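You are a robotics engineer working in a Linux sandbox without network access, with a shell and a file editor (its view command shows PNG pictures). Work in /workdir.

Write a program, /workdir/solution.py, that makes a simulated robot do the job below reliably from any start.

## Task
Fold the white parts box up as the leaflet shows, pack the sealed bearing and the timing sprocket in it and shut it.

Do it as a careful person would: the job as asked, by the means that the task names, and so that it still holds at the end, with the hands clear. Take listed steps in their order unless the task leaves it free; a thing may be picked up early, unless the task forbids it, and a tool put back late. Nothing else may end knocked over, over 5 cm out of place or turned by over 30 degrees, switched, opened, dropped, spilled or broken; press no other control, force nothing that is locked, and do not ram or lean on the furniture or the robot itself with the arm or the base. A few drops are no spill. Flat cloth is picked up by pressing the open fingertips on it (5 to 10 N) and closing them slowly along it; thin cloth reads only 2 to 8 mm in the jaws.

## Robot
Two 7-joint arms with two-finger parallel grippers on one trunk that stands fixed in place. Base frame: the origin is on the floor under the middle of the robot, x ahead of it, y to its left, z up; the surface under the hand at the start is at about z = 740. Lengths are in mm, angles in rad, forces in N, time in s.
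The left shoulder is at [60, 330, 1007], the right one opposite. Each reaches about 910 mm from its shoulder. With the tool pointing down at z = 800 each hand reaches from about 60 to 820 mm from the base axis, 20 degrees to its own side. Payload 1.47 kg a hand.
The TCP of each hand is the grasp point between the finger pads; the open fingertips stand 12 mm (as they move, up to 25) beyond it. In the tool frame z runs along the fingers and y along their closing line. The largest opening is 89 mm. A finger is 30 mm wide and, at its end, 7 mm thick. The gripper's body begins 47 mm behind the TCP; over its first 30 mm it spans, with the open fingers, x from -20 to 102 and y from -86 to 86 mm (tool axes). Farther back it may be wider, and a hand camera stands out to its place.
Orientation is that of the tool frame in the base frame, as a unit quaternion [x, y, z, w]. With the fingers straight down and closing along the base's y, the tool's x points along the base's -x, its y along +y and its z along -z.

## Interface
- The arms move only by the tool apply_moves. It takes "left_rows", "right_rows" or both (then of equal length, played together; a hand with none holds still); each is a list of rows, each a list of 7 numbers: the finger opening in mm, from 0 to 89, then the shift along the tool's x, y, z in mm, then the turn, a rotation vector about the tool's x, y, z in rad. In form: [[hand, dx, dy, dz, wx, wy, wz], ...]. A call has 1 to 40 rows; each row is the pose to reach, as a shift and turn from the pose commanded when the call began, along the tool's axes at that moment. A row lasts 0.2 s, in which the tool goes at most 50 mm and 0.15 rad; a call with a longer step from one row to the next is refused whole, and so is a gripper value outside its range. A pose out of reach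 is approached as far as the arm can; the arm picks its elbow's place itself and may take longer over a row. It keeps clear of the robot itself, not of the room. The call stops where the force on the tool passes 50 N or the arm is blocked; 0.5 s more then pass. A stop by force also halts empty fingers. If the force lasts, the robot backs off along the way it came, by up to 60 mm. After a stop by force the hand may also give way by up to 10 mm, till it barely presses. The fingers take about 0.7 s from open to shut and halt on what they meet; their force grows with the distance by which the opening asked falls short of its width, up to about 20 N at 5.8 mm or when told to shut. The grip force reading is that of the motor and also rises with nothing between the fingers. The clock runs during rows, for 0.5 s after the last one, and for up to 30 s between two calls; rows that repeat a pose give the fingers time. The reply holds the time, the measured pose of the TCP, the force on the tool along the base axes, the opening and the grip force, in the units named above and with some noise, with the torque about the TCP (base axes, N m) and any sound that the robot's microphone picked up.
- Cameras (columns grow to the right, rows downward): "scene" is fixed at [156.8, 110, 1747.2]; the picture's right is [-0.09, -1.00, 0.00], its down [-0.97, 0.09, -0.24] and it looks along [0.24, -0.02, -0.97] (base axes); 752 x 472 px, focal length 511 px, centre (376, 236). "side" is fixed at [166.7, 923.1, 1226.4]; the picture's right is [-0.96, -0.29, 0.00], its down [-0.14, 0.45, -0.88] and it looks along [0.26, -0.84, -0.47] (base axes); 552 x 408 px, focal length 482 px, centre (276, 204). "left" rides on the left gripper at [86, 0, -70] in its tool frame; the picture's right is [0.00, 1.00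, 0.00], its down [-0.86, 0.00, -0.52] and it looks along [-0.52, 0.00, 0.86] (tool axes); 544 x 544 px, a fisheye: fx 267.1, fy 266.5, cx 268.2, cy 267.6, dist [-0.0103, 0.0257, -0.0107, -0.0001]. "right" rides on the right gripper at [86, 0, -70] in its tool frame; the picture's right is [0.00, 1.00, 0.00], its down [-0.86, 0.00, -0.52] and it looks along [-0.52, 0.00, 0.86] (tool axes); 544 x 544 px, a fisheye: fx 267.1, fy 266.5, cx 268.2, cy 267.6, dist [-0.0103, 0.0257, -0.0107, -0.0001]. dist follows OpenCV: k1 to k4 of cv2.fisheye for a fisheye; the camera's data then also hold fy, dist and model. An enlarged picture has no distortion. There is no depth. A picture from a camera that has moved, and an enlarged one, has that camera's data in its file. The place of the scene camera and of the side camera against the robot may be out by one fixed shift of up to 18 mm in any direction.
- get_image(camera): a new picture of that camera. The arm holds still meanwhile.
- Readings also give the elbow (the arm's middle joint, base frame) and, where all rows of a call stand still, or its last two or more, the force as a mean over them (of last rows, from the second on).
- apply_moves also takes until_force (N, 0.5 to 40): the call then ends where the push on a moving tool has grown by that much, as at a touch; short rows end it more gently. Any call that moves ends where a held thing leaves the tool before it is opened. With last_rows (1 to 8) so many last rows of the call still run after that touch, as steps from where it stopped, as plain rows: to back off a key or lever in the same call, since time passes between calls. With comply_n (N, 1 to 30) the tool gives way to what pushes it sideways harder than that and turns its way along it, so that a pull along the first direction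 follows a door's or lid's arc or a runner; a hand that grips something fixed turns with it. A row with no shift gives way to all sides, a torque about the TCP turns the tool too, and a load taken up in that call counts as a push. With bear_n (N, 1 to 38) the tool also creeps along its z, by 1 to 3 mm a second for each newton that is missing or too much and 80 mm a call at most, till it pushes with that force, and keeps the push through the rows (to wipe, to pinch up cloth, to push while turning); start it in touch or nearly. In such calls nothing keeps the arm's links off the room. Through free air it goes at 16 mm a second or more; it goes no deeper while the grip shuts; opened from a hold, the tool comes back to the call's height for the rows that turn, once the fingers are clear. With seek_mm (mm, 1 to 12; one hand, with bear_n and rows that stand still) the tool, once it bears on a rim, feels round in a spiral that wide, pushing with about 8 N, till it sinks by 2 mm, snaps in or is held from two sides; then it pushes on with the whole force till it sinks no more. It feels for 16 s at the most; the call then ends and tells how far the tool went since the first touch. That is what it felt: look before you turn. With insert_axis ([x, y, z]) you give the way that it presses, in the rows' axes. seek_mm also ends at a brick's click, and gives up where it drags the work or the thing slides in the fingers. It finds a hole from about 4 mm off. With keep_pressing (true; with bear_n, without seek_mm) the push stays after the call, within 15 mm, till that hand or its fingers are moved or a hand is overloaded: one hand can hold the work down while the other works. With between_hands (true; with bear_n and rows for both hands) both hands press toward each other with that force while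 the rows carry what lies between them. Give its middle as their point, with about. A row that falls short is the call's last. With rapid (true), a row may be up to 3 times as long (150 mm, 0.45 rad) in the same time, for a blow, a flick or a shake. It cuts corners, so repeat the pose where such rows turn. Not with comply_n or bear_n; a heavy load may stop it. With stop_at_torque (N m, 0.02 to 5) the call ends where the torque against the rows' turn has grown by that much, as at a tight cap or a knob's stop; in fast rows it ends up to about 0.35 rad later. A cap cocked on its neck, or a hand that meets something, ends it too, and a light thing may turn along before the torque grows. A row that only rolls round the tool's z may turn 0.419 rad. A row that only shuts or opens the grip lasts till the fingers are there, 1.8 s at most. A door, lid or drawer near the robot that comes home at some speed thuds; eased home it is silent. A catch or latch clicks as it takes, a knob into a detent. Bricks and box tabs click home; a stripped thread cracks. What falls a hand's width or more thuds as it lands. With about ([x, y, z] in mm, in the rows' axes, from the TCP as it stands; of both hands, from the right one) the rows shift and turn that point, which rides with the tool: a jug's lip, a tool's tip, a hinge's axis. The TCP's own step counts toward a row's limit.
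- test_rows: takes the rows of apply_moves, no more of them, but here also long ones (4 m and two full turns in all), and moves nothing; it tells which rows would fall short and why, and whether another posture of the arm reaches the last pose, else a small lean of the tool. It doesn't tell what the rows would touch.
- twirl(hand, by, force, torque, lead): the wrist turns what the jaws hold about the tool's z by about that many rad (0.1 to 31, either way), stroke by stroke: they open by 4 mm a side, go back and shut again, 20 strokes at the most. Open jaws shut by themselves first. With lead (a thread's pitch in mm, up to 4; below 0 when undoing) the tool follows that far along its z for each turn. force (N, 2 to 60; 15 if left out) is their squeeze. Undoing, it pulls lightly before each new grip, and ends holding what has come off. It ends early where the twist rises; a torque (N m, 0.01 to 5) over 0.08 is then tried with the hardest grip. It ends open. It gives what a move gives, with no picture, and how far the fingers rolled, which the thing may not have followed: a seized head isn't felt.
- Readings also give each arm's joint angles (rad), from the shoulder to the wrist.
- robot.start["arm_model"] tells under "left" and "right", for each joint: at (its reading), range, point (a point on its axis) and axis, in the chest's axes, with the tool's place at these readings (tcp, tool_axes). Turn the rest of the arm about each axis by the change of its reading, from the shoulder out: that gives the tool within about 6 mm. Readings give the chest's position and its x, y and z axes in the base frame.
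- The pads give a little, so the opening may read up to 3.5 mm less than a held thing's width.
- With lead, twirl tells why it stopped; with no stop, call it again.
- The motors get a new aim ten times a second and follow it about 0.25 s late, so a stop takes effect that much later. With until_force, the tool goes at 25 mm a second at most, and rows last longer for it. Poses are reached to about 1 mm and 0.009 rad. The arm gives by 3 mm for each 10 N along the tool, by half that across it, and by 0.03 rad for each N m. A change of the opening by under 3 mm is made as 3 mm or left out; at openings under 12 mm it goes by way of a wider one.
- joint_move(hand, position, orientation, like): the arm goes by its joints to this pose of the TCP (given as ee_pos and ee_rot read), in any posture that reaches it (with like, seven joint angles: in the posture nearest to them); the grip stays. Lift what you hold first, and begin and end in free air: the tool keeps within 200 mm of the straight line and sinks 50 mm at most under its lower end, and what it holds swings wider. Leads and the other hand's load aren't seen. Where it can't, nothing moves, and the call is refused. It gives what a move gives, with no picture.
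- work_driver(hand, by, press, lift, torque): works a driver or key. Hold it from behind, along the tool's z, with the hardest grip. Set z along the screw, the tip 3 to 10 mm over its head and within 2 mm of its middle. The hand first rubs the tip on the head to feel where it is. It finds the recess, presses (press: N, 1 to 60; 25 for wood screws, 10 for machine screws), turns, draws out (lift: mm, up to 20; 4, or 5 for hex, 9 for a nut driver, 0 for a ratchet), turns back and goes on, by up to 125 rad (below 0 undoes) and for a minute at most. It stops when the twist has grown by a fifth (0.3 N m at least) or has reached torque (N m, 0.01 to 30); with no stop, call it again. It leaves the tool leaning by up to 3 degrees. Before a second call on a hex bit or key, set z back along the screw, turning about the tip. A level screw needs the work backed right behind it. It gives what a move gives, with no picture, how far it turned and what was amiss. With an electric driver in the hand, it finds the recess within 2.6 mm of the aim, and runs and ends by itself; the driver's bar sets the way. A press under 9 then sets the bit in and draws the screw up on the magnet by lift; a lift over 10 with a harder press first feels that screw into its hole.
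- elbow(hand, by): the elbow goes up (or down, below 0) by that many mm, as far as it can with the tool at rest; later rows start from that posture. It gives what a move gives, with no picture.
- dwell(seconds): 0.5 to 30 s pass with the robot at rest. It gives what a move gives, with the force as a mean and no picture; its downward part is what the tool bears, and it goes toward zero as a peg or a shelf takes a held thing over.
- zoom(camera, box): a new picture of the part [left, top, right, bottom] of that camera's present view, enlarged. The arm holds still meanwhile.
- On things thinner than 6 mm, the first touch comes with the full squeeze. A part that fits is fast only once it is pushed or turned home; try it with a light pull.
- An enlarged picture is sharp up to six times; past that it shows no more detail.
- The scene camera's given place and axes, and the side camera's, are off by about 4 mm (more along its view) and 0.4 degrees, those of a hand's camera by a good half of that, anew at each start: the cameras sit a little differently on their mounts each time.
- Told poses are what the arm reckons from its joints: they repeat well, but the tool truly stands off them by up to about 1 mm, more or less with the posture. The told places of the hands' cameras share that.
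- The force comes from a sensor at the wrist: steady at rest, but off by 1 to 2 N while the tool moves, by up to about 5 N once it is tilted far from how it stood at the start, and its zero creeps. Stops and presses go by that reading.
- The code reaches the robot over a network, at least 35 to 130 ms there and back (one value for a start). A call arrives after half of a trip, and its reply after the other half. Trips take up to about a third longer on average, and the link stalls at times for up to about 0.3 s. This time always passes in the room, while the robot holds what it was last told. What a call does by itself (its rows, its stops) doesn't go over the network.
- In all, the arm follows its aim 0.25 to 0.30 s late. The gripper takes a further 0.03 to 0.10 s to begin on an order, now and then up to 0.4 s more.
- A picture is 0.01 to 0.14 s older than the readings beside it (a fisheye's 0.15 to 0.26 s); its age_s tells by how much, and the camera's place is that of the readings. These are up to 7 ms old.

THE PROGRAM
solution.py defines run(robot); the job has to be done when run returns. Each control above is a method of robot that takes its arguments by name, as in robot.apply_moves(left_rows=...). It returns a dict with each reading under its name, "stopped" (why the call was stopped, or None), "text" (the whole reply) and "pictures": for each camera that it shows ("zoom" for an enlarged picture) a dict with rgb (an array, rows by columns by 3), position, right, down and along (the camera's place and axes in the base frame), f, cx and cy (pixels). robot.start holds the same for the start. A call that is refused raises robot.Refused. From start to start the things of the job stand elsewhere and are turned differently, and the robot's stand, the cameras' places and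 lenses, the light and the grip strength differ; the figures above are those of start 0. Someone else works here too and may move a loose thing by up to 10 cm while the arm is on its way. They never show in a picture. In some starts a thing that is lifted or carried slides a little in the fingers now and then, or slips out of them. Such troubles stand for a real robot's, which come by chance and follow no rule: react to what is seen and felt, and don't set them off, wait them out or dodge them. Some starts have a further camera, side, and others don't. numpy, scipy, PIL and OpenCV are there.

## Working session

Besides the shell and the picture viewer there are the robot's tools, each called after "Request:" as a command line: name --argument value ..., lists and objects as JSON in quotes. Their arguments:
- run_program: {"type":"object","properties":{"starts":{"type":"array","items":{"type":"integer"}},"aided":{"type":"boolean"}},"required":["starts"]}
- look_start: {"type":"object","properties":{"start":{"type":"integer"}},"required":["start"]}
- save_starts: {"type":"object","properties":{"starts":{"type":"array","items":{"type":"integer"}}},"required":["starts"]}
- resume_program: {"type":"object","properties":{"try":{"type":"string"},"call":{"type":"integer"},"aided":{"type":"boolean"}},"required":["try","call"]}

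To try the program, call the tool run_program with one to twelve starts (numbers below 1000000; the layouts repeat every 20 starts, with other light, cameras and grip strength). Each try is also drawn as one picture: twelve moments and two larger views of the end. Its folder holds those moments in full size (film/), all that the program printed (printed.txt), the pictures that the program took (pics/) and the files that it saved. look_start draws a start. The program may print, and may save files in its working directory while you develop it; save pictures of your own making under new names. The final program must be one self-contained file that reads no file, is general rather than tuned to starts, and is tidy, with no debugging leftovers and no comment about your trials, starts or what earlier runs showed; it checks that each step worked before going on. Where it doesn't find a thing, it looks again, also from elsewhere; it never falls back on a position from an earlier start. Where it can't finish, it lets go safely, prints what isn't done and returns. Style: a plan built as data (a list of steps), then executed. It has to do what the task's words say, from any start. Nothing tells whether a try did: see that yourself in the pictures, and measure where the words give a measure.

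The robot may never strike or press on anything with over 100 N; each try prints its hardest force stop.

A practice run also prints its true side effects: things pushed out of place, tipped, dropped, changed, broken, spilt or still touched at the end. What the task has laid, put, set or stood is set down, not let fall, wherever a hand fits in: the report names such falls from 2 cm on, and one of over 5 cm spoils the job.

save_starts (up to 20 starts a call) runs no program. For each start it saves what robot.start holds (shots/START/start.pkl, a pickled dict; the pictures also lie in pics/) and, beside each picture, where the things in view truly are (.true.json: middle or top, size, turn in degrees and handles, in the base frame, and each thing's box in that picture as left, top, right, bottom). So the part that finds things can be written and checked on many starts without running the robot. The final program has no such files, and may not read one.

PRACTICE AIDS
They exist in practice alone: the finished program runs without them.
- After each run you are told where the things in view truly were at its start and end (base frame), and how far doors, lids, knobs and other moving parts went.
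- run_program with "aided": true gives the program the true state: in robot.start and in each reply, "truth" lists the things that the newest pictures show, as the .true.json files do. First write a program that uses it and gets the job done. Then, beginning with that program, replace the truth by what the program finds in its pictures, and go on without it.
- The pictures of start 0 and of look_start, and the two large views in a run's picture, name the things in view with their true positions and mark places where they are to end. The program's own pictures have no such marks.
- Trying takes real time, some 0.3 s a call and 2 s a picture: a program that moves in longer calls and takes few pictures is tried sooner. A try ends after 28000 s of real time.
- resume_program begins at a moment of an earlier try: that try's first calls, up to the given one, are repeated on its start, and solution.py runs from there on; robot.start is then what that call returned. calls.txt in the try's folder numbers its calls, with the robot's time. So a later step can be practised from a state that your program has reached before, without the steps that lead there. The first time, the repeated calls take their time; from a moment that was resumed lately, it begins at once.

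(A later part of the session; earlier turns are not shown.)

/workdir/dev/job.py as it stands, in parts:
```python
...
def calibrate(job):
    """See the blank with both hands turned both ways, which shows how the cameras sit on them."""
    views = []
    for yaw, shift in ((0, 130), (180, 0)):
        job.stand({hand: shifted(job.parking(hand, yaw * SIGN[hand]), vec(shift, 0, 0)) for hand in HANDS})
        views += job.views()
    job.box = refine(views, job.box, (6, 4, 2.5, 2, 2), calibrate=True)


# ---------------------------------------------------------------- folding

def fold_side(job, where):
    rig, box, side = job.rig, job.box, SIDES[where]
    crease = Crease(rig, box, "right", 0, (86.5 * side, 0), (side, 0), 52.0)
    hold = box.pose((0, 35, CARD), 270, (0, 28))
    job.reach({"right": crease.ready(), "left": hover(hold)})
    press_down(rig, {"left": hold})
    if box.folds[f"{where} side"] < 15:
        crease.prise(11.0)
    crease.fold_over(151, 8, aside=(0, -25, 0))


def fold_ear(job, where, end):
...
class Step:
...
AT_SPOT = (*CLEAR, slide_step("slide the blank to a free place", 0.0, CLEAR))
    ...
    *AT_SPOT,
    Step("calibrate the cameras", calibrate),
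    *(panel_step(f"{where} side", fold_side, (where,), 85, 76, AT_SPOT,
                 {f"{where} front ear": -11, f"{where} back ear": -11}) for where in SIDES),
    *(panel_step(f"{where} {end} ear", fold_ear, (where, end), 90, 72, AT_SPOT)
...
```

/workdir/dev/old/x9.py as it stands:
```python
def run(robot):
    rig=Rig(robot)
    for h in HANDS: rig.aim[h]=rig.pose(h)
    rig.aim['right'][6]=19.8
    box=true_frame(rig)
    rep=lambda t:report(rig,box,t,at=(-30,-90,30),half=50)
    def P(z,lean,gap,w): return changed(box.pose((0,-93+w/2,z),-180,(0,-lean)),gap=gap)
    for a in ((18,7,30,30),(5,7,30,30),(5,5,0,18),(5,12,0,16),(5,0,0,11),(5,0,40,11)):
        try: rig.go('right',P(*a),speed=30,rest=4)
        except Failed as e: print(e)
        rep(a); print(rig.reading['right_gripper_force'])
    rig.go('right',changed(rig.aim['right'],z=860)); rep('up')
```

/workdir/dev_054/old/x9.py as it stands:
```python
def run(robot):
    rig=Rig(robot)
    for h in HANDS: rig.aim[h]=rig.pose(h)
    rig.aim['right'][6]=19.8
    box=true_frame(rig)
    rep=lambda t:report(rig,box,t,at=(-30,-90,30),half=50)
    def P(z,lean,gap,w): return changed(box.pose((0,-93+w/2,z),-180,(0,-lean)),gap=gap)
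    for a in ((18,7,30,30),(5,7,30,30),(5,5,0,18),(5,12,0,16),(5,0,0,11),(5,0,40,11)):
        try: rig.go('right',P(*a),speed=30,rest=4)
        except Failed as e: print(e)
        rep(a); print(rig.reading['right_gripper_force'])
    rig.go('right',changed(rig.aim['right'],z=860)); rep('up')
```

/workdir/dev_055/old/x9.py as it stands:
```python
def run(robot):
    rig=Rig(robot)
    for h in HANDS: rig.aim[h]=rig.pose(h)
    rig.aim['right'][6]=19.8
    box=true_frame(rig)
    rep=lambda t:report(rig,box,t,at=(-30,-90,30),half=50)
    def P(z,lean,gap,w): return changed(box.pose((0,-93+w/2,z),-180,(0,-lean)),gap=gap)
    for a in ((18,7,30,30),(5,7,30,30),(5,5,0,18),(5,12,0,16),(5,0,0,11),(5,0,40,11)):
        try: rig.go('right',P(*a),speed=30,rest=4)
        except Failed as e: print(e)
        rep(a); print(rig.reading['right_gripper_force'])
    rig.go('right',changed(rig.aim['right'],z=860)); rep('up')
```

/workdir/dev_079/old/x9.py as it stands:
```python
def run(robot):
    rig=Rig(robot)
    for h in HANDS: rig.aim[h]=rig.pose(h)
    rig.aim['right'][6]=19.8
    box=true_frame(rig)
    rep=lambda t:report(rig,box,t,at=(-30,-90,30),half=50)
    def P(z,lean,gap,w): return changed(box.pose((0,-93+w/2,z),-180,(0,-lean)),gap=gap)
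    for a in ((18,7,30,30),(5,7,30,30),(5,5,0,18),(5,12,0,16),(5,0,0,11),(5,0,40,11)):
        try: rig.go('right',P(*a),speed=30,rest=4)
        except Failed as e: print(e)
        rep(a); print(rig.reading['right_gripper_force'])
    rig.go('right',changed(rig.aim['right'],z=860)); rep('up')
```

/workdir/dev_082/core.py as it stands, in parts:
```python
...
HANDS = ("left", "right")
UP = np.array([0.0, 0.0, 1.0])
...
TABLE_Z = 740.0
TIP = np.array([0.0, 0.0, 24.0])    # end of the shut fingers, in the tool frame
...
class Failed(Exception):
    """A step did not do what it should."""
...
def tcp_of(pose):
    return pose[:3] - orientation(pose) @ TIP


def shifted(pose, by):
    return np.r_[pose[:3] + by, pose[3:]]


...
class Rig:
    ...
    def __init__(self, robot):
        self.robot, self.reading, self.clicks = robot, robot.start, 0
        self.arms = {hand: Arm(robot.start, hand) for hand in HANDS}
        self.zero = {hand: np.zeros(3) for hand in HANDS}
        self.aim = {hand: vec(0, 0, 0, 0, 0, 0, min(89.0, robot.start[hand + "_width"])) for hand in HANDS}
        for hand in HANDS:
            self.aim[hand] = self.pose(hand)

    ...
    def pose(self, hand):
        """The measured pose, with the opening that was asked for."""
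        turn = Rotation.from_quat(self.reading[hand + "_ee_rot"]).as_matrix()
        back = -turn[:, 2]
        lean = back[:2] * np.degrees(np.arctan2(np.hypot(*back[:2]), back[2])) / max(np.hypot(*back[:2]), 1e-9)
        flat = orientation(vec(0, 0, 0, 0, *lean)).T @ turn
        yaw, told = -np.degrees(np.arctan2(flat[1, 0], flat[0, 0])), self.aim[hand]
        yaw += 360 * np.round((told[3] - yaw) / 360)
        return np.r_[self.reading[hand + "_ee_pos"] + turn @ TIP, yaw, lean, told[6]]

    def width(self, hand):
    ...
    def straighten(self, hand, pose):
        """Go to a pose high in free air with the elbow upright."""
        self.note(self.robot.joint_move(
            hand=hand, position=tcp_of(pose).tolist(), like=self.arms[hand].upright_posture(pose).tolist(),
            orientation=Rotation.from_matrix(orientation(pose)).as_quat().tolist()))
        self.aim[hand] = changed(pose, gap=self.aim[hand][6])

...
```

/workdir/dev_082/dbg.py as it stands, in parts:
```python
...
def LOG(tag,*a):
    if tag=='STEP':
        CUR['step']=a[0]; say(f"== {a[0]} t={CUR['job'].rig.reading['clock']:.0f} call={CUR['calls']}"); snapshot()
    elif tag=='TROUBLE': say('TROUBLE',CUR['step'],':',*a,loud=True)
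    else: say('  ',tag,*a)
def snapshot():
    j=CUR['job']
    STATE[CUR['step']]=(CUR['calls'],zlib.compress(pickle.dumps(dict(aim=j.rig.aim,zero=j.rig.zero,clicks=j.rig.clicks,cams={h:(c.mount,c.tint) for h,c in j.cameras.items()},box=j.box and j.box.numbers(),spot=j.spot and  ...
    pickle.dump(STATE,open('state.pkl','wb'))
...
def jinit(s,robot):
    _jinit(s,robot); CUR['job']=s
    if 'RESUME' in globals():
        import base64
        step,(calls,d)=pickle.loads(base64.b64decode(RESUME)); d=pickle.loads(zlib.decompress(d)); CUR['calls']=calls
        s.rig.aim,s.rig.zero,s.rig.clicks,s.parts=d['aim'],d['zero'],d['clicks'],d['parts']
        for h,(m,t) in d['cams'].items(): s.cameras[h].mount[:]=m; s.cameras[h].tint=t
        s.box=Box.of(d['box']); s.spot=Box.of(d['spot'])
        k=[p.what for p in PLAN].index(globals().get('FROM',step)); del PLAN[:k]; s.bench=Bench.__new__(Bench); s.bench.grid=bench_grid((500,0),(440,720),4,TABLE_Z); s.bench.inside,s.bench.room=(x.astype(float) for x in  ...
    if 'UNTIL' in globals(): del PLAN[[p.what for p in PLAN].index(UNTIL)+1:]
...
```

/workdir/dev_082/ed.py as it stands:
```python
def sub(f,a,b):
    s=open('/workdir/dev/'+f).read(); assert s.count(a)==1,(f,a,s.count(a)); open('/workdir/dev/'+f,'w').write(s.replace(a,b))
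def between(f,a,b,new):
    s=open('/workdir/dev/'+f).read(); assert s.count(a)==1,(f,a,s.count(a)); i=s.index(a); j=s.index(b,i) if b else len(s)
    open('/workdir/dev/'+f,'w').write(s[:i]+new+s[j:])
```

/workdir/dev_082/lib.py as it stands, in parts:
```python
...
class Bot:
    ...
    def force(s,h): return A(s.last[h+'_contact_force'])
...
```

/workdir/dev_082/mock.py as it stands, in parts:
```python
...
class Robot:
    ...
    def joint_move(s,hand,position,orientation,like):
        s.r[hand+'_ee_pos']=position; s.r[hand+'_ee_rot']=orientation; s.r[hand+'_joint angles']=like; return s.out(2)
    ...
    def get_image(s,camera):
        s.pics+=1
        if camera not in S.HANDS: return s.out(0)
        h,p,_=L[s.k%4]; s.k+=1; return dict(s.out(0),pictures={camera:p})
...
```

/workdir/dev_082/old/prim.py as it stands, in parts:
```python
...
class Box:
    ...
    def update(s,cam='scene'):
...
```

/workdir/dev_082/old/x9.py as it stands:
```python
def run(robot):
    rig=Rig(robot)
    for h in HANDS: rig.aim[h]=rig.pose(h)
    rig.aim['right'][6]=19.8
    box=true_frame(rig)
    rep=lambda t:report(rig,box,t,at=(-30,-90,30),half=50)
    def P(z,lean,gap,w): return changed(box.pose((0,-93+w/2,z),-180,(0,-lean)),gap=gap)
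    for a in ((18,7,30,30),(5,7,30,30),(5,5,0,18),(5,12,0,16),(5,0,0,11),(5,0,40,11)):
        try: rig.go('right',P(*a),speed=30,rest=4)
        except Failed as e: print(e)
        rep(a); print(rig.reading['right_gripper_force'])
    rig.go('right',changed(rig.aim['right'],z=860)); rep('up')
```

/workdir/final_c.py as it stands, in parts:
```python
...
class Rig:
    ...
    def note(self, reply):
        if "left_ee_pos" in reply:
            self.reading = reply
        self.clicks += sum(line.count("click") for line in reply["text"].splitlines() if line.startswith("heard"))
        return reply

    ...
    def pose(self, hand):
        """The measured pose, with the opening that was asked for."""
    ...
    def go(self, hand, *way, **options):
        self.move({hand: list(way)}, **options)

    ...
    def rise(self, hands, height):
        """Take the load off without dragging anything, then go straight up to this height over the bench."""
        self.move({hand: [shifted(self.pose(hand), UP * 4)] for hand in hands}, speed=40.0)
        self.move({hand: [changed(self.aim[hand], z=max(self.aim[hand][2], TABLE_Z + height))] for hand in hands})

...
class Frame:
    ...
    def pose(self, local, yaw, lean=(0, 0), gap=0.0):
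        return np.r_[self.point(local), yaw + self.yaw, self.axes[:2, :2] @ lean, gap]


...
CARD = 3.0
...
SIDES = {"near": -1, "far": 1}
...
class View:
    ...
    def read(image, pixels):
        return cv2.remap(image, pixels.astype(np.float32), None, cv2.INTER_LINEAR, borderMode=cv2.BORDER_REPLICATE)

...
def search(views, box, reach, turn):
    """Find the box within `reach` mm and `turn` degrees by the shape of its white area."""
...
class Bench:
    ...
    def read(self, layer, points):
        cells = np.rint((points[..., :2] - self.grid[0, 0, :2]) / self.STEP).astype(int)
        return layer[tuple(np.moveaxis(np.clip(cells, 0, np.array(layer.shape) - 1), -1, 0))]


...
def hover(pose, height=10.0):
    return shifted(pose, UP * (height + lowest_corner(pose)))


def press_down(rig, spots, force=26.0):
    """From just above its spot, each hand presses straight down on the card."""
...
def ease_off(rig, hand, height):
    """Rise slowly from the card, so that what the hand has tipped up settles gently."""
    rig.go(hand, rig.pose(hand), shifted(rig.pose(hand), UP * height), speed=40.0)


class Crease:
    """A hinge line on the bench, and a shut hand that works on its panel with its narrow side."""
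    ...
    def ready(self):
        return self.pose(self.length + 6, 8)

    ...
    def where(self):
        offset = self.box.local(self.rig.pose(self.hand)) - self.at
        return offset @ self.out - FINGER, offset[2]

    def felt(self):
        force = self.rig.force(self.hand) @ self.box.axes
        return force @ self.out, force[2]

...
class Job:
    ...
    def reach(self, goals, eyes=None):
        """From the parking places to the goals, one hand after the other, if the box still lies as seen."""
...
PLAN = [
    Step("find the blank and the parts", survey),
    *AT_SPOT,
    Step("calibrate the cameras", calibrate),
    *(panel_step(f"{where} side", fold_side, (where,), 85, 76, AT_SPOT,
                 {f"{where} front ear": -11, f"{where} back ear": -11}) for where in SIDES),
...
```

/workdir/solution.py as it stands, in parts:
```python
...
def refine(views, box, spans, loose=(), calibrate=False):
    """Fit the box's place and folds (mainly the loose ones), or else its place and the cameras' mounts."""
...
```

```bash
cd /workdir/dev; grep -h 'roll |' ../runs/093_start120/log.txt | head -2 | cut -c1-140; cat x9.py | head -30; cat > x10.py <<'E'

def probe(job, where):
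    rig, box, side = job.rig, job.box, SIDES[where]
    crease = Crease(rig, box, "left", 0, (82 * side, 236), (side, 0), 44.3)
    hold = box.pose((-48 * side, 220, CARD), -270, (0, -24))
    job.reach({"left": crease.ready(), "right": hover(hold)})
    def one(away, tag):
        rig.go("left", crease.pose(away, 10), speed=40.0, rest=2)
        out=[]
        for z in (5, 3.5, 2.4, 1.2, 0, -1.8):
            rig.go("left", crease.pose(away, z), speed=25.0, rest=2)
            out.append(f"{z}:{crease.where()[1]:.1f}/{crease.felt()[1]:.1f}")
        say(tag, away - 44.3, *out, rig.pose('left'), np.array(rig.reading['left_joint angles']), np.array(rig.reading['left_torque'])*10)
        if away - 44.3 < 8:
            for cam in ('left','scene'): rig.note(rig.robot.get_image(camera=cam))
        rig.go("left", crease.pose(away, 10), speed=40.0)
    one(44.3 + 7, 'free')
    press_down(rig, {"right": hold})
    for d in (7, 15, 30, 50, -10):
        one(44.3 + d, 'held')
    rig.rise(["left"], 150)
    ease_off(rig, "right", 70)
for p in PLAN:
    if p.what == 'fold the near wing': p.act = probe
E
./mk -r 093_start120 'fold the near wing' "UNTIL='fold the near wing'" "ATTEMPTS=1" x10.py
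```

```text
   roll | L [ 0.3 38.2  9.6] F[ 3.4 -2.2 21.9] w0 R [   0.3 -122.6   45.6] F[-0.7 -0.8  1.6] w33 |
   roll | L [ 0.3 38.4  9.6] F[ 2.8 -2.  21.8] w0 R [  0.3 -81.4  50. ] F[ 0.1 -0.9  0. ] w33 |

_go9=Rig.go
def go9(s,hand,*way,**o):
    if 'raise' in CUR['step'] and hand=='right' and o.get('speed')==40.0 and len(way)>=2:
        if len(way)==2: way=[way[0],*np.linspace(way[0],way[1],4)[1:]]
        for w in way:
            _go9(s,hand,w,speed=40.0); PEEK(CUR['job'],'way')
    else: _go9(s,hand,*way,**o)
Rig.go=go9
093_start120 fold the near wing call 406
```

Request:
resume_program --try "093_start120" --call 406 --aided true

```text
start 120: the program ran to its end; ended at 829 s after 77 calls; force stops 0; side effects: none; picture: runs/094_start120/film.png
truly, at the start (base frame, mm): white parts box middle [485.0, 130.0, 741.0], turned 24.0 degrees; sealed bearing middle [465.0, -147.0, 749.0], turned -23.0 degrees; white parts box inside top [484.0, 132.0, 743.0], turned 24.0 degrees; timing sprocket middle [294.0, -72.0, 750.0], turned 38.0 degrees; leaflet middle [767.0, 273.0, 873.0], turned -80.0 degrees; white parts box right back ear middle [540.0, 282.0, 741.0], turned to 0.0 degrees (shut 90.0, open 0.0); white parts box right side middle [588.0, 175.0, 741.0], turned to 0.0 degrees (shut 90.0, open 0.0); white parts box right lid wing middle [485.0, 384.0, 741.0], turned to 0.0 degrees (shut 90.0, open 0.0); white parts box left front ear middle [429.0, -22.0, 741.0], turned to -0.0 degrees (shut 90.0, open 0.0); white parts box back wall middle [438.0, 238.0, 741.0], turned to -0.0 degrees (shut 90.0, open 0.0); white parts box inner wall middle [555.0, -30.0, 741.0], turned to 0.0 degrees (shut 90.0, open 0.0); white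 parts box lid middle [393.0, 340.0, 741.0], turned to 0.0 degrees (shut 90.0, open 0.0); white parts box wall top middle [544.0, -4.0, 741.0], turned to -0.0 degrees (shut 90.0, open 0.0); white parts box front wall middle [532.0, 23.0, 741.0], turned to -0.0 degrees (shut 90.0, open 0.0); white parts box right front ear middle [635.0, 68.0, 741.0], turned to -0.0 degrees (shut 90.0, open 0.0); white parts box left side middle [382.0, 85.0, 741.0], turned to 0.0 degrees (shut 90.0, open 0.0)
truly, at the end (base frame, mm): white parts box middle [455.0, -89.0, 741.0], turned 1.0 degrees; sealed bearing middle [525.0, -269.0, 749.0], turned -23.0 degrees; white parts box inside top [455.0, -88.0, 743.0], turned 1.0 degrees; timing sprocket middle [271.0, -192.0, 750.0], turned 38.0 degrees; white parts box lid flap middle [450.0, 231.0, 830.0], turned to 0.3 degrees (shut 90.0, open 0.0); white parts box left lid wing middle [350.0, 132.0, 793.0], turned to 0.0 degrees (shut 90.0, open 0.0); white parts box wall top middle [456.0, -178.0, 793.0], turned to 89.9 degrees (shut 90.0, open 0.0); white parts box left front ear middle [399.0, -179.0, 767.0], turned to 89.6 degrees (shut 90.0, open 0.0); white parts box lid middle [452.0, 130.0, 792.0], turned to -1.4 degrees (shut 90.0, open 0.0); white parts box front wall middle [456.0, -181.0, 767.0], turned to 89.4 degrees (shut 90.0, open 0.0); white parts box inner wall middle [456.0, -174.0, 767.0], turned to 89.3 degrees (shut 90.0, open 0.0); white parts box left side middle [368.0, -91.0, 767.0], turned to 89.6 degrees (shut 90.0, open 0.0); white parts box right front ear middle [514.0, -177.0, 767.0], turned to 89.6 degrees (shut 90.0, open 0.0); white parts box right lid wing middle [554.0, 135.0, 793.0], turned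 to 0.1 degrees (shut 90.0, open 0.0); white parts box left back ear middle [395.0, -1.0, 767.0], turned to 88.8 degrees (shut 90.0, open 0.0); white parts box right side middle [542.0, -88.0, 767.0], turned to 89.4 degrees (shut 90.0, open 0.0)
truly, parts that move: white parts box right back ear turns from 90 (shut) to 0 (open) degrees: 0 at the start, -18.6 to 169.3 on the way, 87.5 at the end; white parts box right side turns from 90 (shut) to 0 (open) degrees: 0 at the start, 0 to 142.9 on the way, 89.4 at the end; white parts box right lid wing turns from 90 (shut) to 0 (open) degrees: 0 at the start, 0 to 0.1 on the way, 0.1 at the end; white parts box left front ear turns from 90 (shut) to 0 (open) degrees: -0 at the start, -23 to 169.6 on the way, 89.6 at the end; white parts box back wall turns from 90 (shut) to 0 (open) degrees: -0 at the start, -0.1 to 89.7 on the way, 22.2 at the end; white parts box inner wall turns from 90 (shut) to 0 (open) degrees: 0 at the start, 0 to 107.1 on the way, 89.3 at the end; white parts box lid turns from 90 (shut) to 0 (open) degrees: 0 at the start, -1.8 to 0.4 on the way, -1.4 at the end; white parts box wall top turns from 90 (shut) to 0 (open) degrees: -0 at the start, -0 to 97.7 on the way, 89.9 at the end
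Could not fold the near wing: its check does not hold.
Not done: fold the near wing
```

```bash
cd /workdir; cp final_c.py solution.py; cut -c1-260 runs/094_start120/log.txt; python3 - <<'E'
import glob,re,numpy as np
for f in sorted(glob.glob('runs/0[6-9]*/log.txt')):
    t=open(f).read()
    m=re.search(r'roll \| L \[\s*\S+\s+\S+\s+(\S+?)\s*\]',t)
    b=re.findall(r' bench (\S+)',t)
    if m: print(f.split('/')[1],m[1],' '.join(b))
E
```

```text
== fold the near wing t=734 call=406
   confirm 0.93 moved 1.5
free 7.0 5:5.5/-0.1 3.5:3.5/-0.6 2.4:2.5/-0.3 1.2:2.3/2.6 0:2.3/5.5 -1.8:2.3/11.4 [303.5 143.4 742.3   0.7  -0.2  -0.1   0. ] [ 0.5 -0.1  0.2  2.8  0.   0.4 -2.5] [ 0.2  0.8 -0.2]
   bear [-5.1 -7.1  1.2]
   bear [-2.9 -3.7  3.5]
held 7.0 5:5.4/-0.1 3.5:3.2/-0.3 2.4:2.6/-0.1 1.2:2.3/1.7 0:2.3/5.3 -1.8:2.3/11.2 [302.7 143.  742.3   0.7  -0.2  -0.    0. ] [ 0.5 -0.1  0.2  2.8  0.   0.4 -2.5] [-0.3  0.6 -0.1]
held 15.0 5:5.0/-0.2 3.5:4.2/-0.3 2.4:2.2/-0.1 1.2:2.2/2.6 0:2.2/5.9 -1.8:2.2/11.8 [294.9 143.1 742.2   0.7  -0.2  -0.1   0. ] [ 0.5 -0.1  0.2  2.9  0.   0.4 -2.5] [ 0.3  0.  -0.2]
held 30.0 5:4.9/0.1 3.5:4.0/-0.1 2.4:3.2/-0.1 1.2:2.2/3.2 0:2.2/5.6 -1.8:2.2/11.6 [279.8 142.7 742.2   0.7  -0.2  -0.1   0. ] [ 0.5 -0.1  0.2  2.9  0.1  0.4 -2.5] [ 0.5  1.  -0.3]
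held 50.0 5:4.6/-0.3 3.5:3.9/-0.2 2.4:2.9/-0.2 1.2:1.8/2.6 0:1.8/5.1 -1.8:1.8/11.7 [260.  142.5 741.8   0.6  -0.2   0.1   0. ] [ 0.6 -0.2  0.2  2.9  0.1  0.4 -2.4] [ 0.   0.4 -0.1]
held -10.0 5:5.2/0.4 3.5:5.0/4.6 2.4:4.9/7.8 1.2:4.9/10.5 0:4.8/13.5 -1.8:4.7/16.3 [320.4 143.4 744.7   0.8  -0.5  -0.1   0. ] [ 0.5 -0.   0.1  2.8 -0.   0.4 -2.5] [ 0.5 -0.4  0.2]
   true [454.7 -89.4   0.7] S-=90 S+=89 Ef-=90 Ef+=90 Eb-=89 Eb+?87 F=89 T=90 I=89 B?25 L=-1 b[  68.1 -180.4    9. ] s[-184.9 -100.4   10. ] tilt 0
   seen [454.2 -90.8   0.8] S-=90 S+=89 Ef-=91 Ef+=91 Eb-=88 Eb+=87 F=90 T=85 I=87 B=24 L=-2 W-=-4 agree 0.99
   VISION ERR [-0.5 -1.4  0.1] {'T': -5, 'W-': -4}
   parts b[  67.  -179.5] s[-186.8  -98.9] []
END t= 828.6
061_start40 7.2 
061_start41 7.6 
061_start42 7.3 
061_start43 7.7 
061_start44 7. 
061_start45 7.2 
061_start46 7.6 
061_start49 7.3 
061_start50 7.1 
061_start51 7.2 
061_start52 7.1 
061_start54 7.4 
064_start52 6.9 
067_start73 7.3 
067_start76 7.5 
067_start78 6. 
074_start73 7.5 0.6 1.2 0.8 0.9 0.5 0.5 0.6
074_start76 7.5 0.4 0.4 0.3 0.2 0.4 0.6 0.7
074_start78 6. 0.4 0.1 0.2 0.3 0.4 -0.4 -1.0 -0.6
074_start80 7.1 -0.4 -0.9 -0.5
074_start81 7.2 0.3 0.5 0.4 0.6 0.4 0.1 0.2
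074_start83 7.5 0.5 0.5 0.5 0.4 0.4 0.6 0.8 0.6
074_start84 7.4 0.4 0.6 0.5 0.4 0.6 0.9 0.8
074_start85 7. 0.2 0.5 0.2 0.3 0.2 0.2 0.3
074_start86 6.9 0.3 0.1 0.2 0.2 0.2 0.1 0.3
074_start87 6.8 0.2 0.1 0.2 0.0 0.1 0.2 0.0
074_start88 7.3 0.0 0.1 0.2 0.2 0.1 0.4 0.3
075_start80 7.1 
076_start80 7.1 
077_start80 7.1 
078_start80 7.1 -0.6
079_start80 7.1 -0.5 -0.9 -0.5
079_start82 7.3 0.3 0.1 0.1 0.1 0.4 0.4 0.3
079_start89 7.3 0.4 0.4 0.3 0.3 0.5 0.6 0.5
079_start90 7.8 0.2 0.3 0.1 0.2 0.9 1.2 1.0
079_start91 7.2 0.4 0.6 0.5 0.5 0.6 0.9 0.5
079_start92 7.2 0.3 0.5 0.4 0.5 0.7 0.9 0.8
079_start93 7.3 0.4 0.7 0.5 0.4 0.3 0.6 0.2
079_start94 7.2 0.3 0.4 0.3 0.3 0.3 0.2 0.1
079_start95 7.8 -0.4 -0.6 -0.4 -0.4 0.8 1.2 1.0
079_start96 7.1 0.3 0.3 0.1 0.2 0.2 0.2 0.0
079_start97 7.2 0.2 0.0 0.2 0.2 0.5 0.6 0.4
079_start99 7.2 0.4 0.4 0.5 0.5 0.3 0.3 0.5 0.3
080_start47 7. 0.3 0.3 0.2 0.3 0.0 0.1 0.0
080_start48 7.4 0.3 0.1 0.3 0.3 0.0 0.5 0.6 0.4
080_start53 7.1 0.2 0.6 0.6 0.5 0.5 0.4 0.4 0.4 0.3
080_start55 7. 0.6 0.4 0.6 0.6 0.2 -0.1 0.2
080_start56 7.7 0.4 0.6 0.4 0.3 0.6 0.9 0.6
080_start80 7. -0.5 -1.2 -0.5 -0.5 0.4 0.2 0.2
080_start82 7.3 0.3 0.2 0.2 0.2 0.5 0.2 0.4
080_start89 7.3 0.3 0.6 0.3 0.4 0.2 0.5 0.6
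080_start90 8. 0.0 0.5 0.1 0.1 0.9 1.0 1.1
080_start93 7.3 0.6 0.5 0.6 0.5 0.5 0.6 0.6
080_start94 7.1 0.3 0.2 0.1 0.2 0.5 0.1 0.1
080_start99 7.3 0.5 0.5 0.5 0.2 0.5 0.5 0.5 0.3
082_start55 7. 0.4 0.4 0.6 0.5 0.1 -0.1 0.1
082_start57 7.2 0.0 -0.1 0.0 0.2 0.3 0.5 0.5
082_start58 6.9 0.4 0.4 0.2 0.3 0.2 0.1 0.1
082_start59 7.4 0.5 0.3 0.4 0.3 0.4 0.4 0.2
082_start61 7.5 -0.3 -0.6 -0.2 -0.2 0.5 0.8 0.3
082_start62 7.2 0.3 0.3 0.8 0.8 0.6 0.4 0.4 0.5
082_start63 7.2 0.0 0.1 0.0 0.1 0.2 0.3 0.4 0.3
082_start65 7.1 0.5 0.3 0.2 0.2 0.0 -0.1 0.2
082_start66 7. 0.3 0.1 0.2 0.1 0.3 0.2 0.0 0.2 0.3 0.3 0.1
082_start80 6.9 -0.5 0.3 -0.7 -0.3 -0.3 0.3 0.2 0.0
082_start89 7.5 0.5 0.5 0.3 0.3 0.4 0.6 0.5
082_start94 7.3 0.3 0.2 0.4 0.3 0.3 0.1 0.3
084_start63 7.2 0.1
085_start61 7.4 -0.3
089_start63 7.2 0.2
090_start103 6.9 0.3 0.4 0.3
090_start106 7.2 0.2 -0.1 -0.1
090_start61 7.6 -0.4 -0.6 -0.5
090_start80 7.1 -0.5 -0.4 -0.4 -0.9 -0.5
090_start82 7.2 0.3 0.0 0.1
090_start89 7.4 0.4 0.4 0.5
090_start94 7.1 0.3 0.3 0.4
090_start99 7.3 0.3 0.3 0.3 0.4 0.4 0.4
093_start120 9.6 0.5 0.4 0.6 0.5 2.2 2.3
```

```bash
cd /workdir; cp -r dev dev_091; cd dev; python3 - <<'E'
from ed import sub
sub('core.py','''        self.zero = {hand: np.zeros(3) for hand in HANDS}
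''','''        self.zero = {hand: np.zeros(3) for hand in HANDS}
        self.height_error = dict.fromkeys(HANDS, 0.0)   # how much higher each arm reckons its hand than it is
''')
sub('core.py','''        return np.r_[self.reading[hand + "_ee_pos"] + turn @ TIP, yaw, lean, told[6]]
''','''        return np.r_[self.reading[hand + "_ee_pos"] + turn @ TIP - UP * self.height_error[hand], yaw, lean, told[6]]

    def set_height(self, hand, z):
        """Correct the arm's reckoning: its fingertips are known to stand at this height."""
        error = self.pose(hand)[2] - z
        self.height_error[hand] += error
        self.aim[hand] = shifted(self.aim[hand], -UP * error)
''')
sub('core.py','''        self.note(self.robot.joint_move(
            hand=hand, position=tcp_of(pose).tolist(), like=''','''        position = tcp_of(pose) + UP * self.height_error[hand]
        self.note(self.robot.joint_move(
            hand=hand, position=position.tolist(), like=''')
sub('job.py','''    job.box = refine(views, job.box, (6, 4, 2.5, 2, 2), calibrate=True)
''','''    job.box = refine(views, job.box, (6, 4, 2.5, 2, 2), calibrate=True)


def level_hands(job):
    """Touch the flat blank with both hands, which shows how far off each arm reckons its height."""
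    rig = job.rig
    spots = {"left": job.box.pose((0, 200, CARD), 180), "right": job.box.pose((0, -60, CARD), -180)}
    job.reach({hand: hover(spot) for hand, spot in spots.items()})
    press_down(rig, spots, 8.0)
    LOG('level', *(f"{rig.pose(hand)[2] - TABLE_Z - CARD:.2f} F{rig.force(hand)[2]:.1f}" for hand in HANDS))
    if any(abs(rig.pose(hand)[2] - TABLE_Z - CARD) > 5 for hand in HANDS):
        raise Failed("the blank does not lie flat under the hands")
    for hand in HANDS:
        rig.set_height(hand, TABLE_Z + CARD)
    rig.rise(HANDS, 120)
''')
sub('job.py','''    Step("calibrate the cameras", calibrate),
''','''    Step("calibrate the cameras", calibrate),
    Step("calibrate the hands' height", level_hands, needs=AT_SPOT),
''')
sub('dbg.py','dict(aim=j.rig.aim,','dict(aim=j.rig.aim,he=j.rig.height_error,')
sub('dbg.py',"        for h,(m,t) in d['cams']","        s.rig.height_error.update(d.get('he',{}))\n        for h,(m,t) in d['cams']")
E
./mk; python3 -m py_compile ../solution.py; grep -n '_ee_pos' *.py | grep -v '^old\|lib.py\|mock' | cut -c1-150
```

```text
core.py:116:        if "left_ee_pos" in reply:
core.py:136:        return np.r_[self.reading[hand + "_ee_pos"] + turn @ TIP - UP * self.height_error[hand], yaw, lean, told[6]]
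```

Request:
run_program --starts '[120,78,80,90]' --aided true

```text
start 120: the program ran to its end; ended at 1190 s after 656 calls; force stops 0; side effects: none; picture: runs/095_start120/film.png
truly, at the start (base frame, mm): white parts box middle [485.0, 130.0, 741.0], turned 24.0 degrees; sealed bearing middle [465.0, -147.0, 749.0], turned -23.0 degrees; white parts box inside top [484.0, 132.0, 743.0], turned 24.0 degrees; timing sprocket middle [294.0, -72.0, 750.0], turned 38.0 degrees; leaflet middle [767.0, 273.0, 873.0], turned -80.0 degrees; white parts box right back ear middle [540.0, 282.0, 741.0], turned to 0.0 degrees (shut 90.0, open 0.0); white parts box right side middle [588.0, 175.0, 741.0], turned to 0.0 degrees (shut 90.0, open 0.0); white parts box right lid wing middle [485.0, 384.0, 741.0], turned to 0.0 degrees (shut 90.0, open 0.0); white parts box left front ear middle [429.0, -22.0, 741.0], turned to -0.0 degrees (shut 90.0, open 0.0); white parts box back wall middle [438.0, 238.0, 741.0], turned to -0.0 degrees (shut 90.0, open 0.0); white parts box inner wall middle [555.0, -30.0, 741.0], turned to 0.0 degrees (shut 90.0, open 0.0); white parts box lid middle [393.0, 340.0, 741.0], turned to 0.0 degrees (shut 90.0, open 0.0); white parts box wall top middle [544.0, -4.0, 741.0], turned to -0.0 degrees (shut 90.0, open 0.0); white parts box front wall middle [532.0, 23.0, 741.0], turned to -0.0 degrees (shut 90.0, open 0.0); white parts box right front ear middle [635.0, 68.0, 741.0], turned to -0.0 degrees (shut 90.0, open 0.0); white parts box left side middle [382.0, 85.0, 741.0], turned to 0.0 degrees (shut 90.0, open 0.0)
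truly, at the end (base frame, mm): white parts box middle [452.0, -92.0, 741.0], turned 0.0 degrees; sealed bearing middle [416.0, -94.0, 752.0], turned 61.0 degrees; white parts box inside top [452.0, -90.0, 743.0], turned 0.0 degrees; timing sprocket middle [486.0, -94.0, 753.0], turned 37.0 degrees; white parts box wall top middle [453.0, -181.0, 793.0], turned to 90.1 degrees (shut 90.0, open 0.0); white parts box left front ear middle [395.0, -181.0, 767.0], turned to 89.6 degrees (shut 90.0, open 0.0); white parts box front wall middle [453.0, -184.0, 767.0], turned to 89.4 degrees (shut 90.0, open 0.0); white parts box lid flap middle [453.0, -172.0, 769.0], turned to 86.6 degrees (shut 90.0, open 0.0); white parts box inner wall middle [453.0, -177.0, 767.0], turned to 89.1 degrees (shut 90.0, open 0.0); white parts box lid middle [452.0, -85.0, 791.0], turned to 93.1 degrees (shut 90.0, open 0.0); white parts box left lid wing middle [372.0, -89.0, 771.0], turned to 95.9 degrees (shut 90.0, open 0.0); white parts box left side middle [365.0, -93.0, 767.0], turned to 89.4 degrees (shut 90.0, open 0.0); white parts box right front ear middle [510.0, -180.0, 767.0], turned to 89.6 degrees (shut 90.0, open 0.0); white parts box right lid wing middle [531.0, -88.0, 772.0], turned to 97.6 degrees (shut 90.0, open 0.0); white parts box right side middle [539.0, -92.0, 767.0], turned to 89.4 degrees (shut 90.0, open 0.0); white parts box left back ear middle [393.0, -4.0, 767.0], turned to 89.4 degrees (shut 90.0, open 0.0)
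truly, parts that move: white parts box right back ear turns from 90 (shut) to 0 (open) degrees: 0 at the start, -22 to 169.6 on the way, 89.4 at the end; white parts box right side turns from 90 (shut) to 0 (open) degrees: 0 at the start, 0 to 144.1 on the way, 89.4 at the end; white parts box right lid wing turns from 90 (shut) to 0 (open) degrees: 0 at the start, 0 to 172 on the way, 97.6 at the end; white parts box left front ear turns from 90 (shut) to 0 (open) degrees: -0 at the start, -22.4 to 170.4 on the way, 89.6 at the end; white parts box back wall turns from 90 (shut) to 0 (open) degrees: -0 at the start, -0.1 to 90 on the way, 87.6 at the end; white parts box inner wall turns from 90 (shut) to 0 (open) degrees: 0 at the start, 0 to 108.4 on the way, 89.1 at the end; white parts box lid turns from 90 (shut) to 0 (open) degrees: 0 at the start, -1.8 to 93.1 on the way, 93.1 at the end; white parts box wall top turns from 90 (shut) to 0 (open) degrees: -0 at the start, -0 to 97.1 on the way, 90.1 at the end
TROUBLE move the bearing out of the way : a move was cut short (stopped in row 8 (right hand): the held thing left the tool; the commanded pose is now the measured one)
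The box is folded, packed and shut.

start 78: the program ran to its end; ended at 1205 s after 668 calls; force stops 0; side effects: none; picture: runs/095_start78/film.png
truly, at the start (base frame, mm): white parts box middle [508.0, 129.0, 741.0], turned -11.0 degrees; sealed bearing middle [589.0, -173.0, 749.0], turned -23.0 degrees; white parts box inside top [508.0, 130.0, 743.0], turned -11.0 degrees; timing sprocket middle [460.0, -121.0, 750.0], turned 37.0 degrees; white parts box left side middle [398.0, 151.0, 741.0], turned to 0.0 degrees (shut 90.0, open 0.0); white parts box left back ear middle [421.0, 265.0, 741.0], turned to 0.0 degrees (shut 90.0, open 0.0); white parts box back wall middle [531.0, 244.0, 741.0], turned to -0.0 degrees (shut 90.0, open 0.0); white parts box left front ear middle [374.0, 36.0, 741.0], turned to -0.0 degrees (shut 90.0, open 0.0); white parts box front wall middle [484.0, 14.0, 741.0], turned to -0.0 degrees (shut 90.0, open 0.0); white parts box left lid wing middle [454.0, 377.0, 741.0], turned to 0.0 degrees (shut 90.0, open 0.0); white parts box wall top middle [479.0, -15.0, 741.0], turned to -0.0 degrees (shut 90.0, open 0.0); white parts box inner wall middle [473.0, -42.0, 741.0], turned to 0.0 degrees (shut 90.0, open 0.0); white parts box right side middle [618.0, 106.0, 741.0], turned to 0.0 degrees (shut 90.0, open 0.0); white parts box lid middle [553.0, 353.0, 741.0], turned to 0.0 degrees (shut 90.0, open 0.0); white parts box right back ear middle [641.0, 221.0, 741.0], turned to 0.0 degrees (shut 90.0, open 0.0); white parts box right front ear middle [594.0, -9.0, 741.0], turned to -0.0 degrees (shut 90.0, open 0.0)
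truly, at the end (base frame, mm): white parts box middle [482.0, -94.0, 741.0], turned 0.0 degrees; sealed bearing middle [447.0, -97.0, 752.0], turned 0.0 degrees; white parts box inside top [482.0, -93.0, 743.0], turned 0.0 degrees; timing sprocket middle [515.0, -95.0, 753.0], turned 92.0 degrees; white parts box wall top middle [482.0, -183.0, 793.0], turned to 89.6 degrees (shut 90.0, open 0.0); white parts box left front ear middle [425.0, -183.0, 767.0], turned to 89.6 degrees (shut 90.0, open 0.0); white parts box lid flap middle [482.0, -175.0, 770.0], turned to 86.8 degrees (shut 90.0, open 0.0); white parts box front wall middle [482.0, -186.0, 767.0], turned to 89.4 degrees (shut 90.0, open 0.0); white parts box inner wall middle [482.0, -179.0, 767.0], turned to 89.6 degrees (shut 90.0, open 0.0); white parts box lid middle [482.0, -87.0, 792.0], turned to 93.0 degrees (shut 90.0, open 0.0); white parts box left lid wing middle [402.0, -90.0, 772.0], turned to 95.9 degrees (shut 90.0, open 0.0); white parts box left side middle [395.0, -94.0, 767.0], turned to 89.5 degrees (shut 90.0, open 0.0); white parts box right front ear middle [540.0, -183.0, 767.0], turned to 89.6 degrees (shut 90.0, open 0.0); white parts box right lid wing middle [561.0, -90.0, 772.0], turned to 97.6 degrees (shut 90.0, open 0.0); white parts box right side middle [569.0, -94.0, 767.0], turned to 89.4 degrees (shut 90.0, open 0.0); white parts box left back ear middle [424.0, -6.0, 767.0], turned to 89.4 degrees (shut 90.0, open 0.0)
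truly, parts that move: white parts box left side turns from 90 (shut) to 0 (open) degrees: 0 at the start, 0 to 145.3 on the way, 89.5 at the end; white parts box left back ear turns from 90 (shut) to 0 (open) degrees: 0 at the start, -25.3 to 172 on the way, 89.4 at the end; white parts box back wall turns from 90 (shut) to 0 (open) degrees: -0 at the start, -0 to 90.4 on the way, 87.6 at the end; white parts box left front ear turns from 90 (shut) to 0 (open) degrees: -0 at the start, -25.3 to 169.5 on the way, 89.6 at the end; white parts box front wall turns from 90 (shut) to 0 (open) degrees: -0 at the start, -0 to 90.6 on the way, 89.4 at the end; white parts box left lid wing turns from 90 (shut) to 0 (open) degrees: 0 at the start, 0 to 169.3 on the way, 95.9 at the end; white parts box wall top turns from 90 (shut) to 0 (open) degrees: -0 at the start, -0 to 96.4 on the way, 89.6 at the end; white parts box inner wall turns from 90 (shut) to 0 (open) degrees: 0 at the start, 0 to 108 on the way, 89.6 at the end
The box is folded, packed and shut.

start 80: the program ran to its end; ended at 1125 s after 640 calls; force stops 0; side effects: none; picture: runs/095_start80/film.png
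truly, at the start (base frame, mm): white parts box middle [485.0, 130.0, 741.0], turned 24.0 degrees; sealed bearing middle [465.0, -147.0, 749.0], turned -23.0 degrees; white parts box inside top [484.0, 132.0, 743.0], turned 24.0 degrees; timing sprocket middle [294.0, -72.0, 750.0], turned 38.0 degrees; white parts box left front ear middle [429.0, -22.0, 741.0], turned to -0.0 degrees (shut 90.0, open 0.0); white parts box inner wall middle [555.0, -30.0, 741.0], turned to 0.0 degrees (shut 90.0, open 0.0); white parts box wall top middle [544.0, -4.0, 741.0], turned to -0.0 degrees (shut 90.0, open 0.0); white parts box back wall middle [438.0, 238.0, 741.0], turned to -0.0 degrees (shut 90.0, open 0.0); white parts box front wall middle [532.0, 23.0, 741.0], turned to -0.0 degrees (shut 90.0, open 0.0); white parts box right back ear middle [540.0, 282.0, 741.0], turned to 0.0 degrees (shut 90.0, open 0.0); white parts box lid middle [393.0, 340.0, 741.0], turned to 0.0 degrees (shut 90.0, open 0.0); white parts box right side middle [588.0, 175.0, 741.0], turned to 0.0 degrees (shut 90.0, open 0.0); white parts box left back ear middle [335.0, 192.0, 741.0], turned to 0.0 degrees (shut 90.0, open 0.0); white parts box left side middle [382.0, 85.0, 741.0], turned to 0.0 degrees (shut 90.0, open 0.0); white parts box right lid wing middle [485.0, 384.0, 741.0], turned to 0.0 degrees (shut 90.0, open 0.0); white parts box left lid wing middle [298.0, 302.0, 741.0], turned to 0.0 degrees (shut 90.0, open 0.0)
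truly, at the end (base frame, mm): white parts box middle [456.0, -92.0, 741.0], turned 1.0 degrees; sealed bearing middle [421.0, -94.0, 752.0], turned 34.0 degrees; white parts box inside top [456.0, -90.0, 743.0], turned 1.0 degrees; timing sprocket middle [491.0, -92.0, 753.0], turned 38.0 degrees; white parts box wall top middle [458.0, -180.0, 793.0], turned to 89.7 degrees (shut 90.0, open 0.0); white parts box left front ear middle [400.0, -182.0, 767.0], turned to 89.6 degrees (shut 90.0, open 0.0); white parts box front wall middle [458.0, -184.0, 767.0], turned to 89.4 degrees (shut 90.0, open 0.0); white parts box lid flap middle [458.0, -172.0, 769.0], turned to 86.6 degrees (shut 90.0, open 0.0); white parts box inner wall middle [458.0, -177.0, 767.0], turned to 89.5 degrees (shut 90.0, open 0.0); white parts box left lid wing middle [376.0, -90.0, 771.0], turned to 95.9 degrees (shut 90.0, open 0.0); white parts box lid middle [456.0, -85.0, 791.0], turned to 93.1 degrees (shut 90.0, open 0.0); white parts box left side middle [369.0, -94.0, 767.0], turned to 89.4 degrees (shut 90.0, open 0.0); white parts box right front ear middle [515.0, -179.0, 767.0], turned to 89.6 degrees (shut 90.0, open 0.0); white parts box right lid wing middle [535.0, -86.0, 771.0], turned to 97.4 degrees (shut 90.0, open 0.0); white parts box left back ear middle [396.0, -5.0, 767.0], turned to 89.4 degrees (shut 90.0, open 0.0); white parts box right side middle [543.0, -90.0, 767.0], turned to 89.4 degrees (shut 90.0, open 0.0)
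truly, parts that move: white parts box left front ear turns from 90 (shut) to 0 (open) degrees: -0 at the start, -23 to 170.1 on the way, 89.6 at the end; white parts box inner wall turns from 90 (shut) to 0 (open) degrees: 0 at the start, 0 to 108.1 on the way, 89.5 at the end; white parts box wall top turns from 90 (shut) to 0 (open) degrees: -0 at the start, -0 to 97.8 on the way, 89.7 at the end; white parts box back wall turns from 90 (shut) to 0 (open) degrees: -0 at the start, -0.1 to 90.1 on the way, 87.6 at the end; white parts box front wall turns from 90 (shut) to 0 (open) degrees: -0 at the start, -0 to 90.7 on the way, 89.4 at the end; white parts box right back ear turns from 90 (shut) to 0 (open) degrees: 0 at the start, -17.8 to 169.7 on the way, 89.5 at the end; white parts box lid turns from 90 (shut) to 0 (open) degrees: 0 at the start, -1.7 to 93.1 on the way, 93.1 at the end; white parts box right side turns from 90 (shut) to 0 (open) degrees: 0 at the start, 0 to 142.6 on the way, 89.4 at the end
The box is folded, packed and shut.

start 90: the program ran to its end; ended at 1164 s after 637 calls; force stops 0; side effects: none; picture: runs/095_start90/film.png
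truly, at the start (base frame, mm): white parts box middle [578.0, -23.0, 741.0], turned 21.0 degrees; sealed bearing middle [474.0, -251.0, 749.0], turned -131.0 degrees; white parts box inside top [577.0, -21.0, 743.0], turned 21.0 degrees; timing sprocket middle [670.0, -269.0, 750.0], turned -104.0 degrees; white parts box left back ear middle [432.0, 47.0, 741.0], turned to 0.0 degrees (shut 90.0, open 0.0); white parts box left lid wing middle [400.0, 159.0, 741.0], turned to 0.0 degrees (shut 90.0, open 0.0); white parts box back wall middle [536.0, 87.0, 741.0], turned to -0.0 degrees (shut 90.0, open 0.0); white parts box lid middle [496.0, 192.0, 741.0], turned to 0.0 degrees (shut 90.0, open 0.0); white parts box left front ear middle [515.0, -172.0, 741.0], turned to -0.0 degrees (shut 90.0, open 0.0); white parts box left side middle [473.0, -62.0, 741.0], turned to 0.0 degrees (shut 90.0, open 0.0); white parts box lid flap middle [458.0, 292.0, 741.0], turned to 0.0 degrees (shut 90.0, open 0.0); white parts box right lid wing middle [590.0, 231.0, 741.0], turned to 0.0 degrees (shut 90.0, open 0.0); white parts box right back ear middle [641.0, 126.0, 741.0], turned to 0.0 degrees (shut 90.0, open 0.0); white parts box inner wall middle [640.0, -186.0, 741.0], turned to 0.0 degrees (shut 90.0, open 0.0); white parts box wall top middle [630.0, -159.0, 741.0], turned to -0.0 degrees (shut 90.0, open 0.0); white parts box front wall middle [620.0, -132.0, 741.0], turned to -0.0 degrees (shut 90.0, open 0.0)
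truly, at the end (base frame, mm): white parts box middle [483.0, -89.0, 741.0], turned 1.0 degrees; sealed bearing middle [449.0, -88.0, 752.0], turned -115.0 degrees; white parts box inside top [483.0, -88.0, 743.0], turned 1.0 degrees; timing sprocket middle [518.0, -87.0, 753.0], turned -89.0 degrees; white parts box wall top middle [485.0, -178.0, 793.0], turned to 89.9 degrees (shut 90.0, open 0.0); white parts box left front ear middle [427.0, -179.0, 767.0], turned to 89.6 degrees (shut 90.0, open 0.0); white parts box front wall middle [485.0, -181.0, 767.0], turned to 89.4 degrees (shut 90.0, open 0.0); white parts box lid flap middle [484.0, -170.0, 769.0], turned to 86.5 degrees (shut 90.0, open 0.0); white parts box inner wall middle [485.0, -174.0, 767.0], turned to 89.3 degrees (shut 90.0, open 0.0); white parts box lid middle [483.0, -82.0, 791.0], turned to 93.2 degrees (shut 90.0, open 0.0); white parts box left lid wing middle [403.0, -87.0, 771.0], turned to 96.2 degrees (shut 90.0, open 0.0); white parts box left side middle [396.0, -91.0, 767.0], turned to 89.4 degrees (shut 90.0, open 0.0); white parts box right front ear middle [542.0, -176.0, 767.0], turned to 89.6 degrees (shut 90.0, open 0.0); white parts box right lid wing middle [562.0, -84.0, 771.0], turned to 97.6 degrees (shut 90.0, open 0.0); white parts box left back ear middle [423.0, -2.0, 767.0], turned to 89.4 degrees (shut 90.0, open 0.0); white parts box right side middle [570.0, -87.0, 767.0], turned to 89.4 degrees (shut 90.0, open 0.0)
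truly, parts that move: white parts box left back ear turns from 90 (shut) to 0 (open) degrees: 0 at the start, -24.7 to 169.2 on the way, 89.4 at the end; white parts box left lid wing turns from 90 (shut) to 0 (open) degrees: 0 at the start, 0 to 169.7 on the way, 96.2 at the end; white parts box back wall turns from 90 (shut) to 0 (open) degrees: -0 at the start, -0.1 to 89.5 on the way, 87.6 at the end; white parts box lid turns from 90 (shut) to 0 (open) degrees: 0 at the start, -1.7 to 93.2 on the way, 93.2 at the end; white parts box left front ear turns from 90 (shut) to 0 (open) degrees: -0 at the start, -24.7 to 171 on the way, 89.6 at the end; white parts box left side turns from 90 (shut) to 0 (open) degrees: 0 at the start, 0 to 145.1 on the way, 89.4 at the end; white parts box lid flap turns from 90 (shut) to 0 (open) degrees: 0 at the start, 0 to 114.3 on the way, 86.5 at the end; white parts box right lid wing turns from 90 (shut) to 0 (open) degrees: 0 at the start, 0 to 172 on the way, 97.6 at the end
The box is folded, packed and shut.
```

```bash
cd /workdir; for d in runs/095_*; do echo $d; grep -h ' level ' $d/log.txt; grep -h ' bench ' $d/log.txt | awk '{printf "%s ",$2}'; echo; grep -h 'roll |' $d/log.txt | head -1 | cut -c1-60; grep -h 'TROUBLE\|LOST' $d/log.txt | cut -c1-170; done; cd dev; ./mkfinal; cd ..; python3 -m py_compile solution.py; awk 'length>120' solution.py | wc -l; grep -n 'LOG\|PEEK\|SCORES\|open(\|pickle\|truth' solution.py; diff final_c.py solution.py; cp solution.py final_d.py; md5sum solution.py
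```

```text
runs/095_start120
   level 2.40 F6.9 0.40 F6.7
0.2 0.1 -0.0 0.1 -0.1 1.3 0.2 
   roll | L [-1.  38.6  7.2] F[ 3.2 -2.6 23.2] w0 R [   0.2 
TROUBLE move the bearing out of the way : a move was cut short (stopped in row 8 (right hand): the held thing left the tool; the commanded pose is now the measured one)
runs/095_start78
   level -0.90 F6.1 0.10 F7.2
0.3 0.1 0.1 0.2 0.5 -0.0 0.2 
   roll | L [-0.3 38.1  6.9] F[ 3.3 -2.3 22.4] w0 R [   0.1 
runs/095_start80
   level 0.10 F6.6 -0.90 F8.4
0.5 -0.1 0.4 0.3 0.1 0.2 0.1 
   roll | L [-0.4 38.3  7.2] F[ 3.5 -2.5 21.5] w0 R [  -0.1 
runs/095_start90
   level 0.80 F4.7 0.00 F5.1
0.1 0.4 0.2 0.3 -0.0 0.4 0.3 
   roll | L [-0.2 38.   7. ] F[ 3.7 -3.5 21.4] w0 R [  -0.  
0
109a110
>         self.height_error = dict.fromkeys(HANDS, 0.0)   # how much higher each arm reckons its hand than it is
135c136,142
<         return np.r_[self.reading[hand + "_ee_pos"] + turn @ TIP, yaw, lean, told[6]]
---
>         return np.r_[self.reading[hand + "_ee_pos"] + turn @ TIP - UP * self.height_error[hand], yaw, lean, told[6]]
> 
>     def set_height(self, hand, z):
>         """Correct the arm's reckoning: its fingertips are known to stand at this height."""
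>         error = self.pose(hand)[2] - z
>         self.height_error[hand] += error
>         self.aim[hand] = shifted(self.aim[hand], -UP * error)
211a219
>         position = tcp_of(pose) + UP * self.height_error[hand]
213c221
<             hand=hand, position=tcp_of(pose).tolist(), like=self.arms[hand].upright_posture(pose).tolist(),
---
>             hand=hand, position=position.tolist(), like=self.arms[hand].upright_posture(pose).tolist(),
1015a1024,1036
> def level_hands(job):
>     """Touch the flat blank with both hands, which shows how far off each arm reckons its height."""
>     rig = job.rig
>     spots = {"left": job.box.pose((0, 200, CARD), 180), "right": job.box.pose((0, -60, CARD), -180)}
>     job.reach({hand: hover(spot) for hand, spot in spots.items()})
>     press_down(rig, spots, 8.0)
>     if any(abs(rig.pose(hand)[2] - TABLE_Z - CARD) > 5 for hand in HANDS):
>         raise Failed("the blank does not lie flat under the hands")
>     for hand in HANDS:
>         rig.set_height(hand, TABLE_Z + CARD)
>     rig.rise(HANDS, 120)
> 
> 
1388a1410
>     Step("calibrate the hands' height", level_hands, needs=AT_SPOT),
2baea88b8172efe3c57007be90c6035b  solution.py
```

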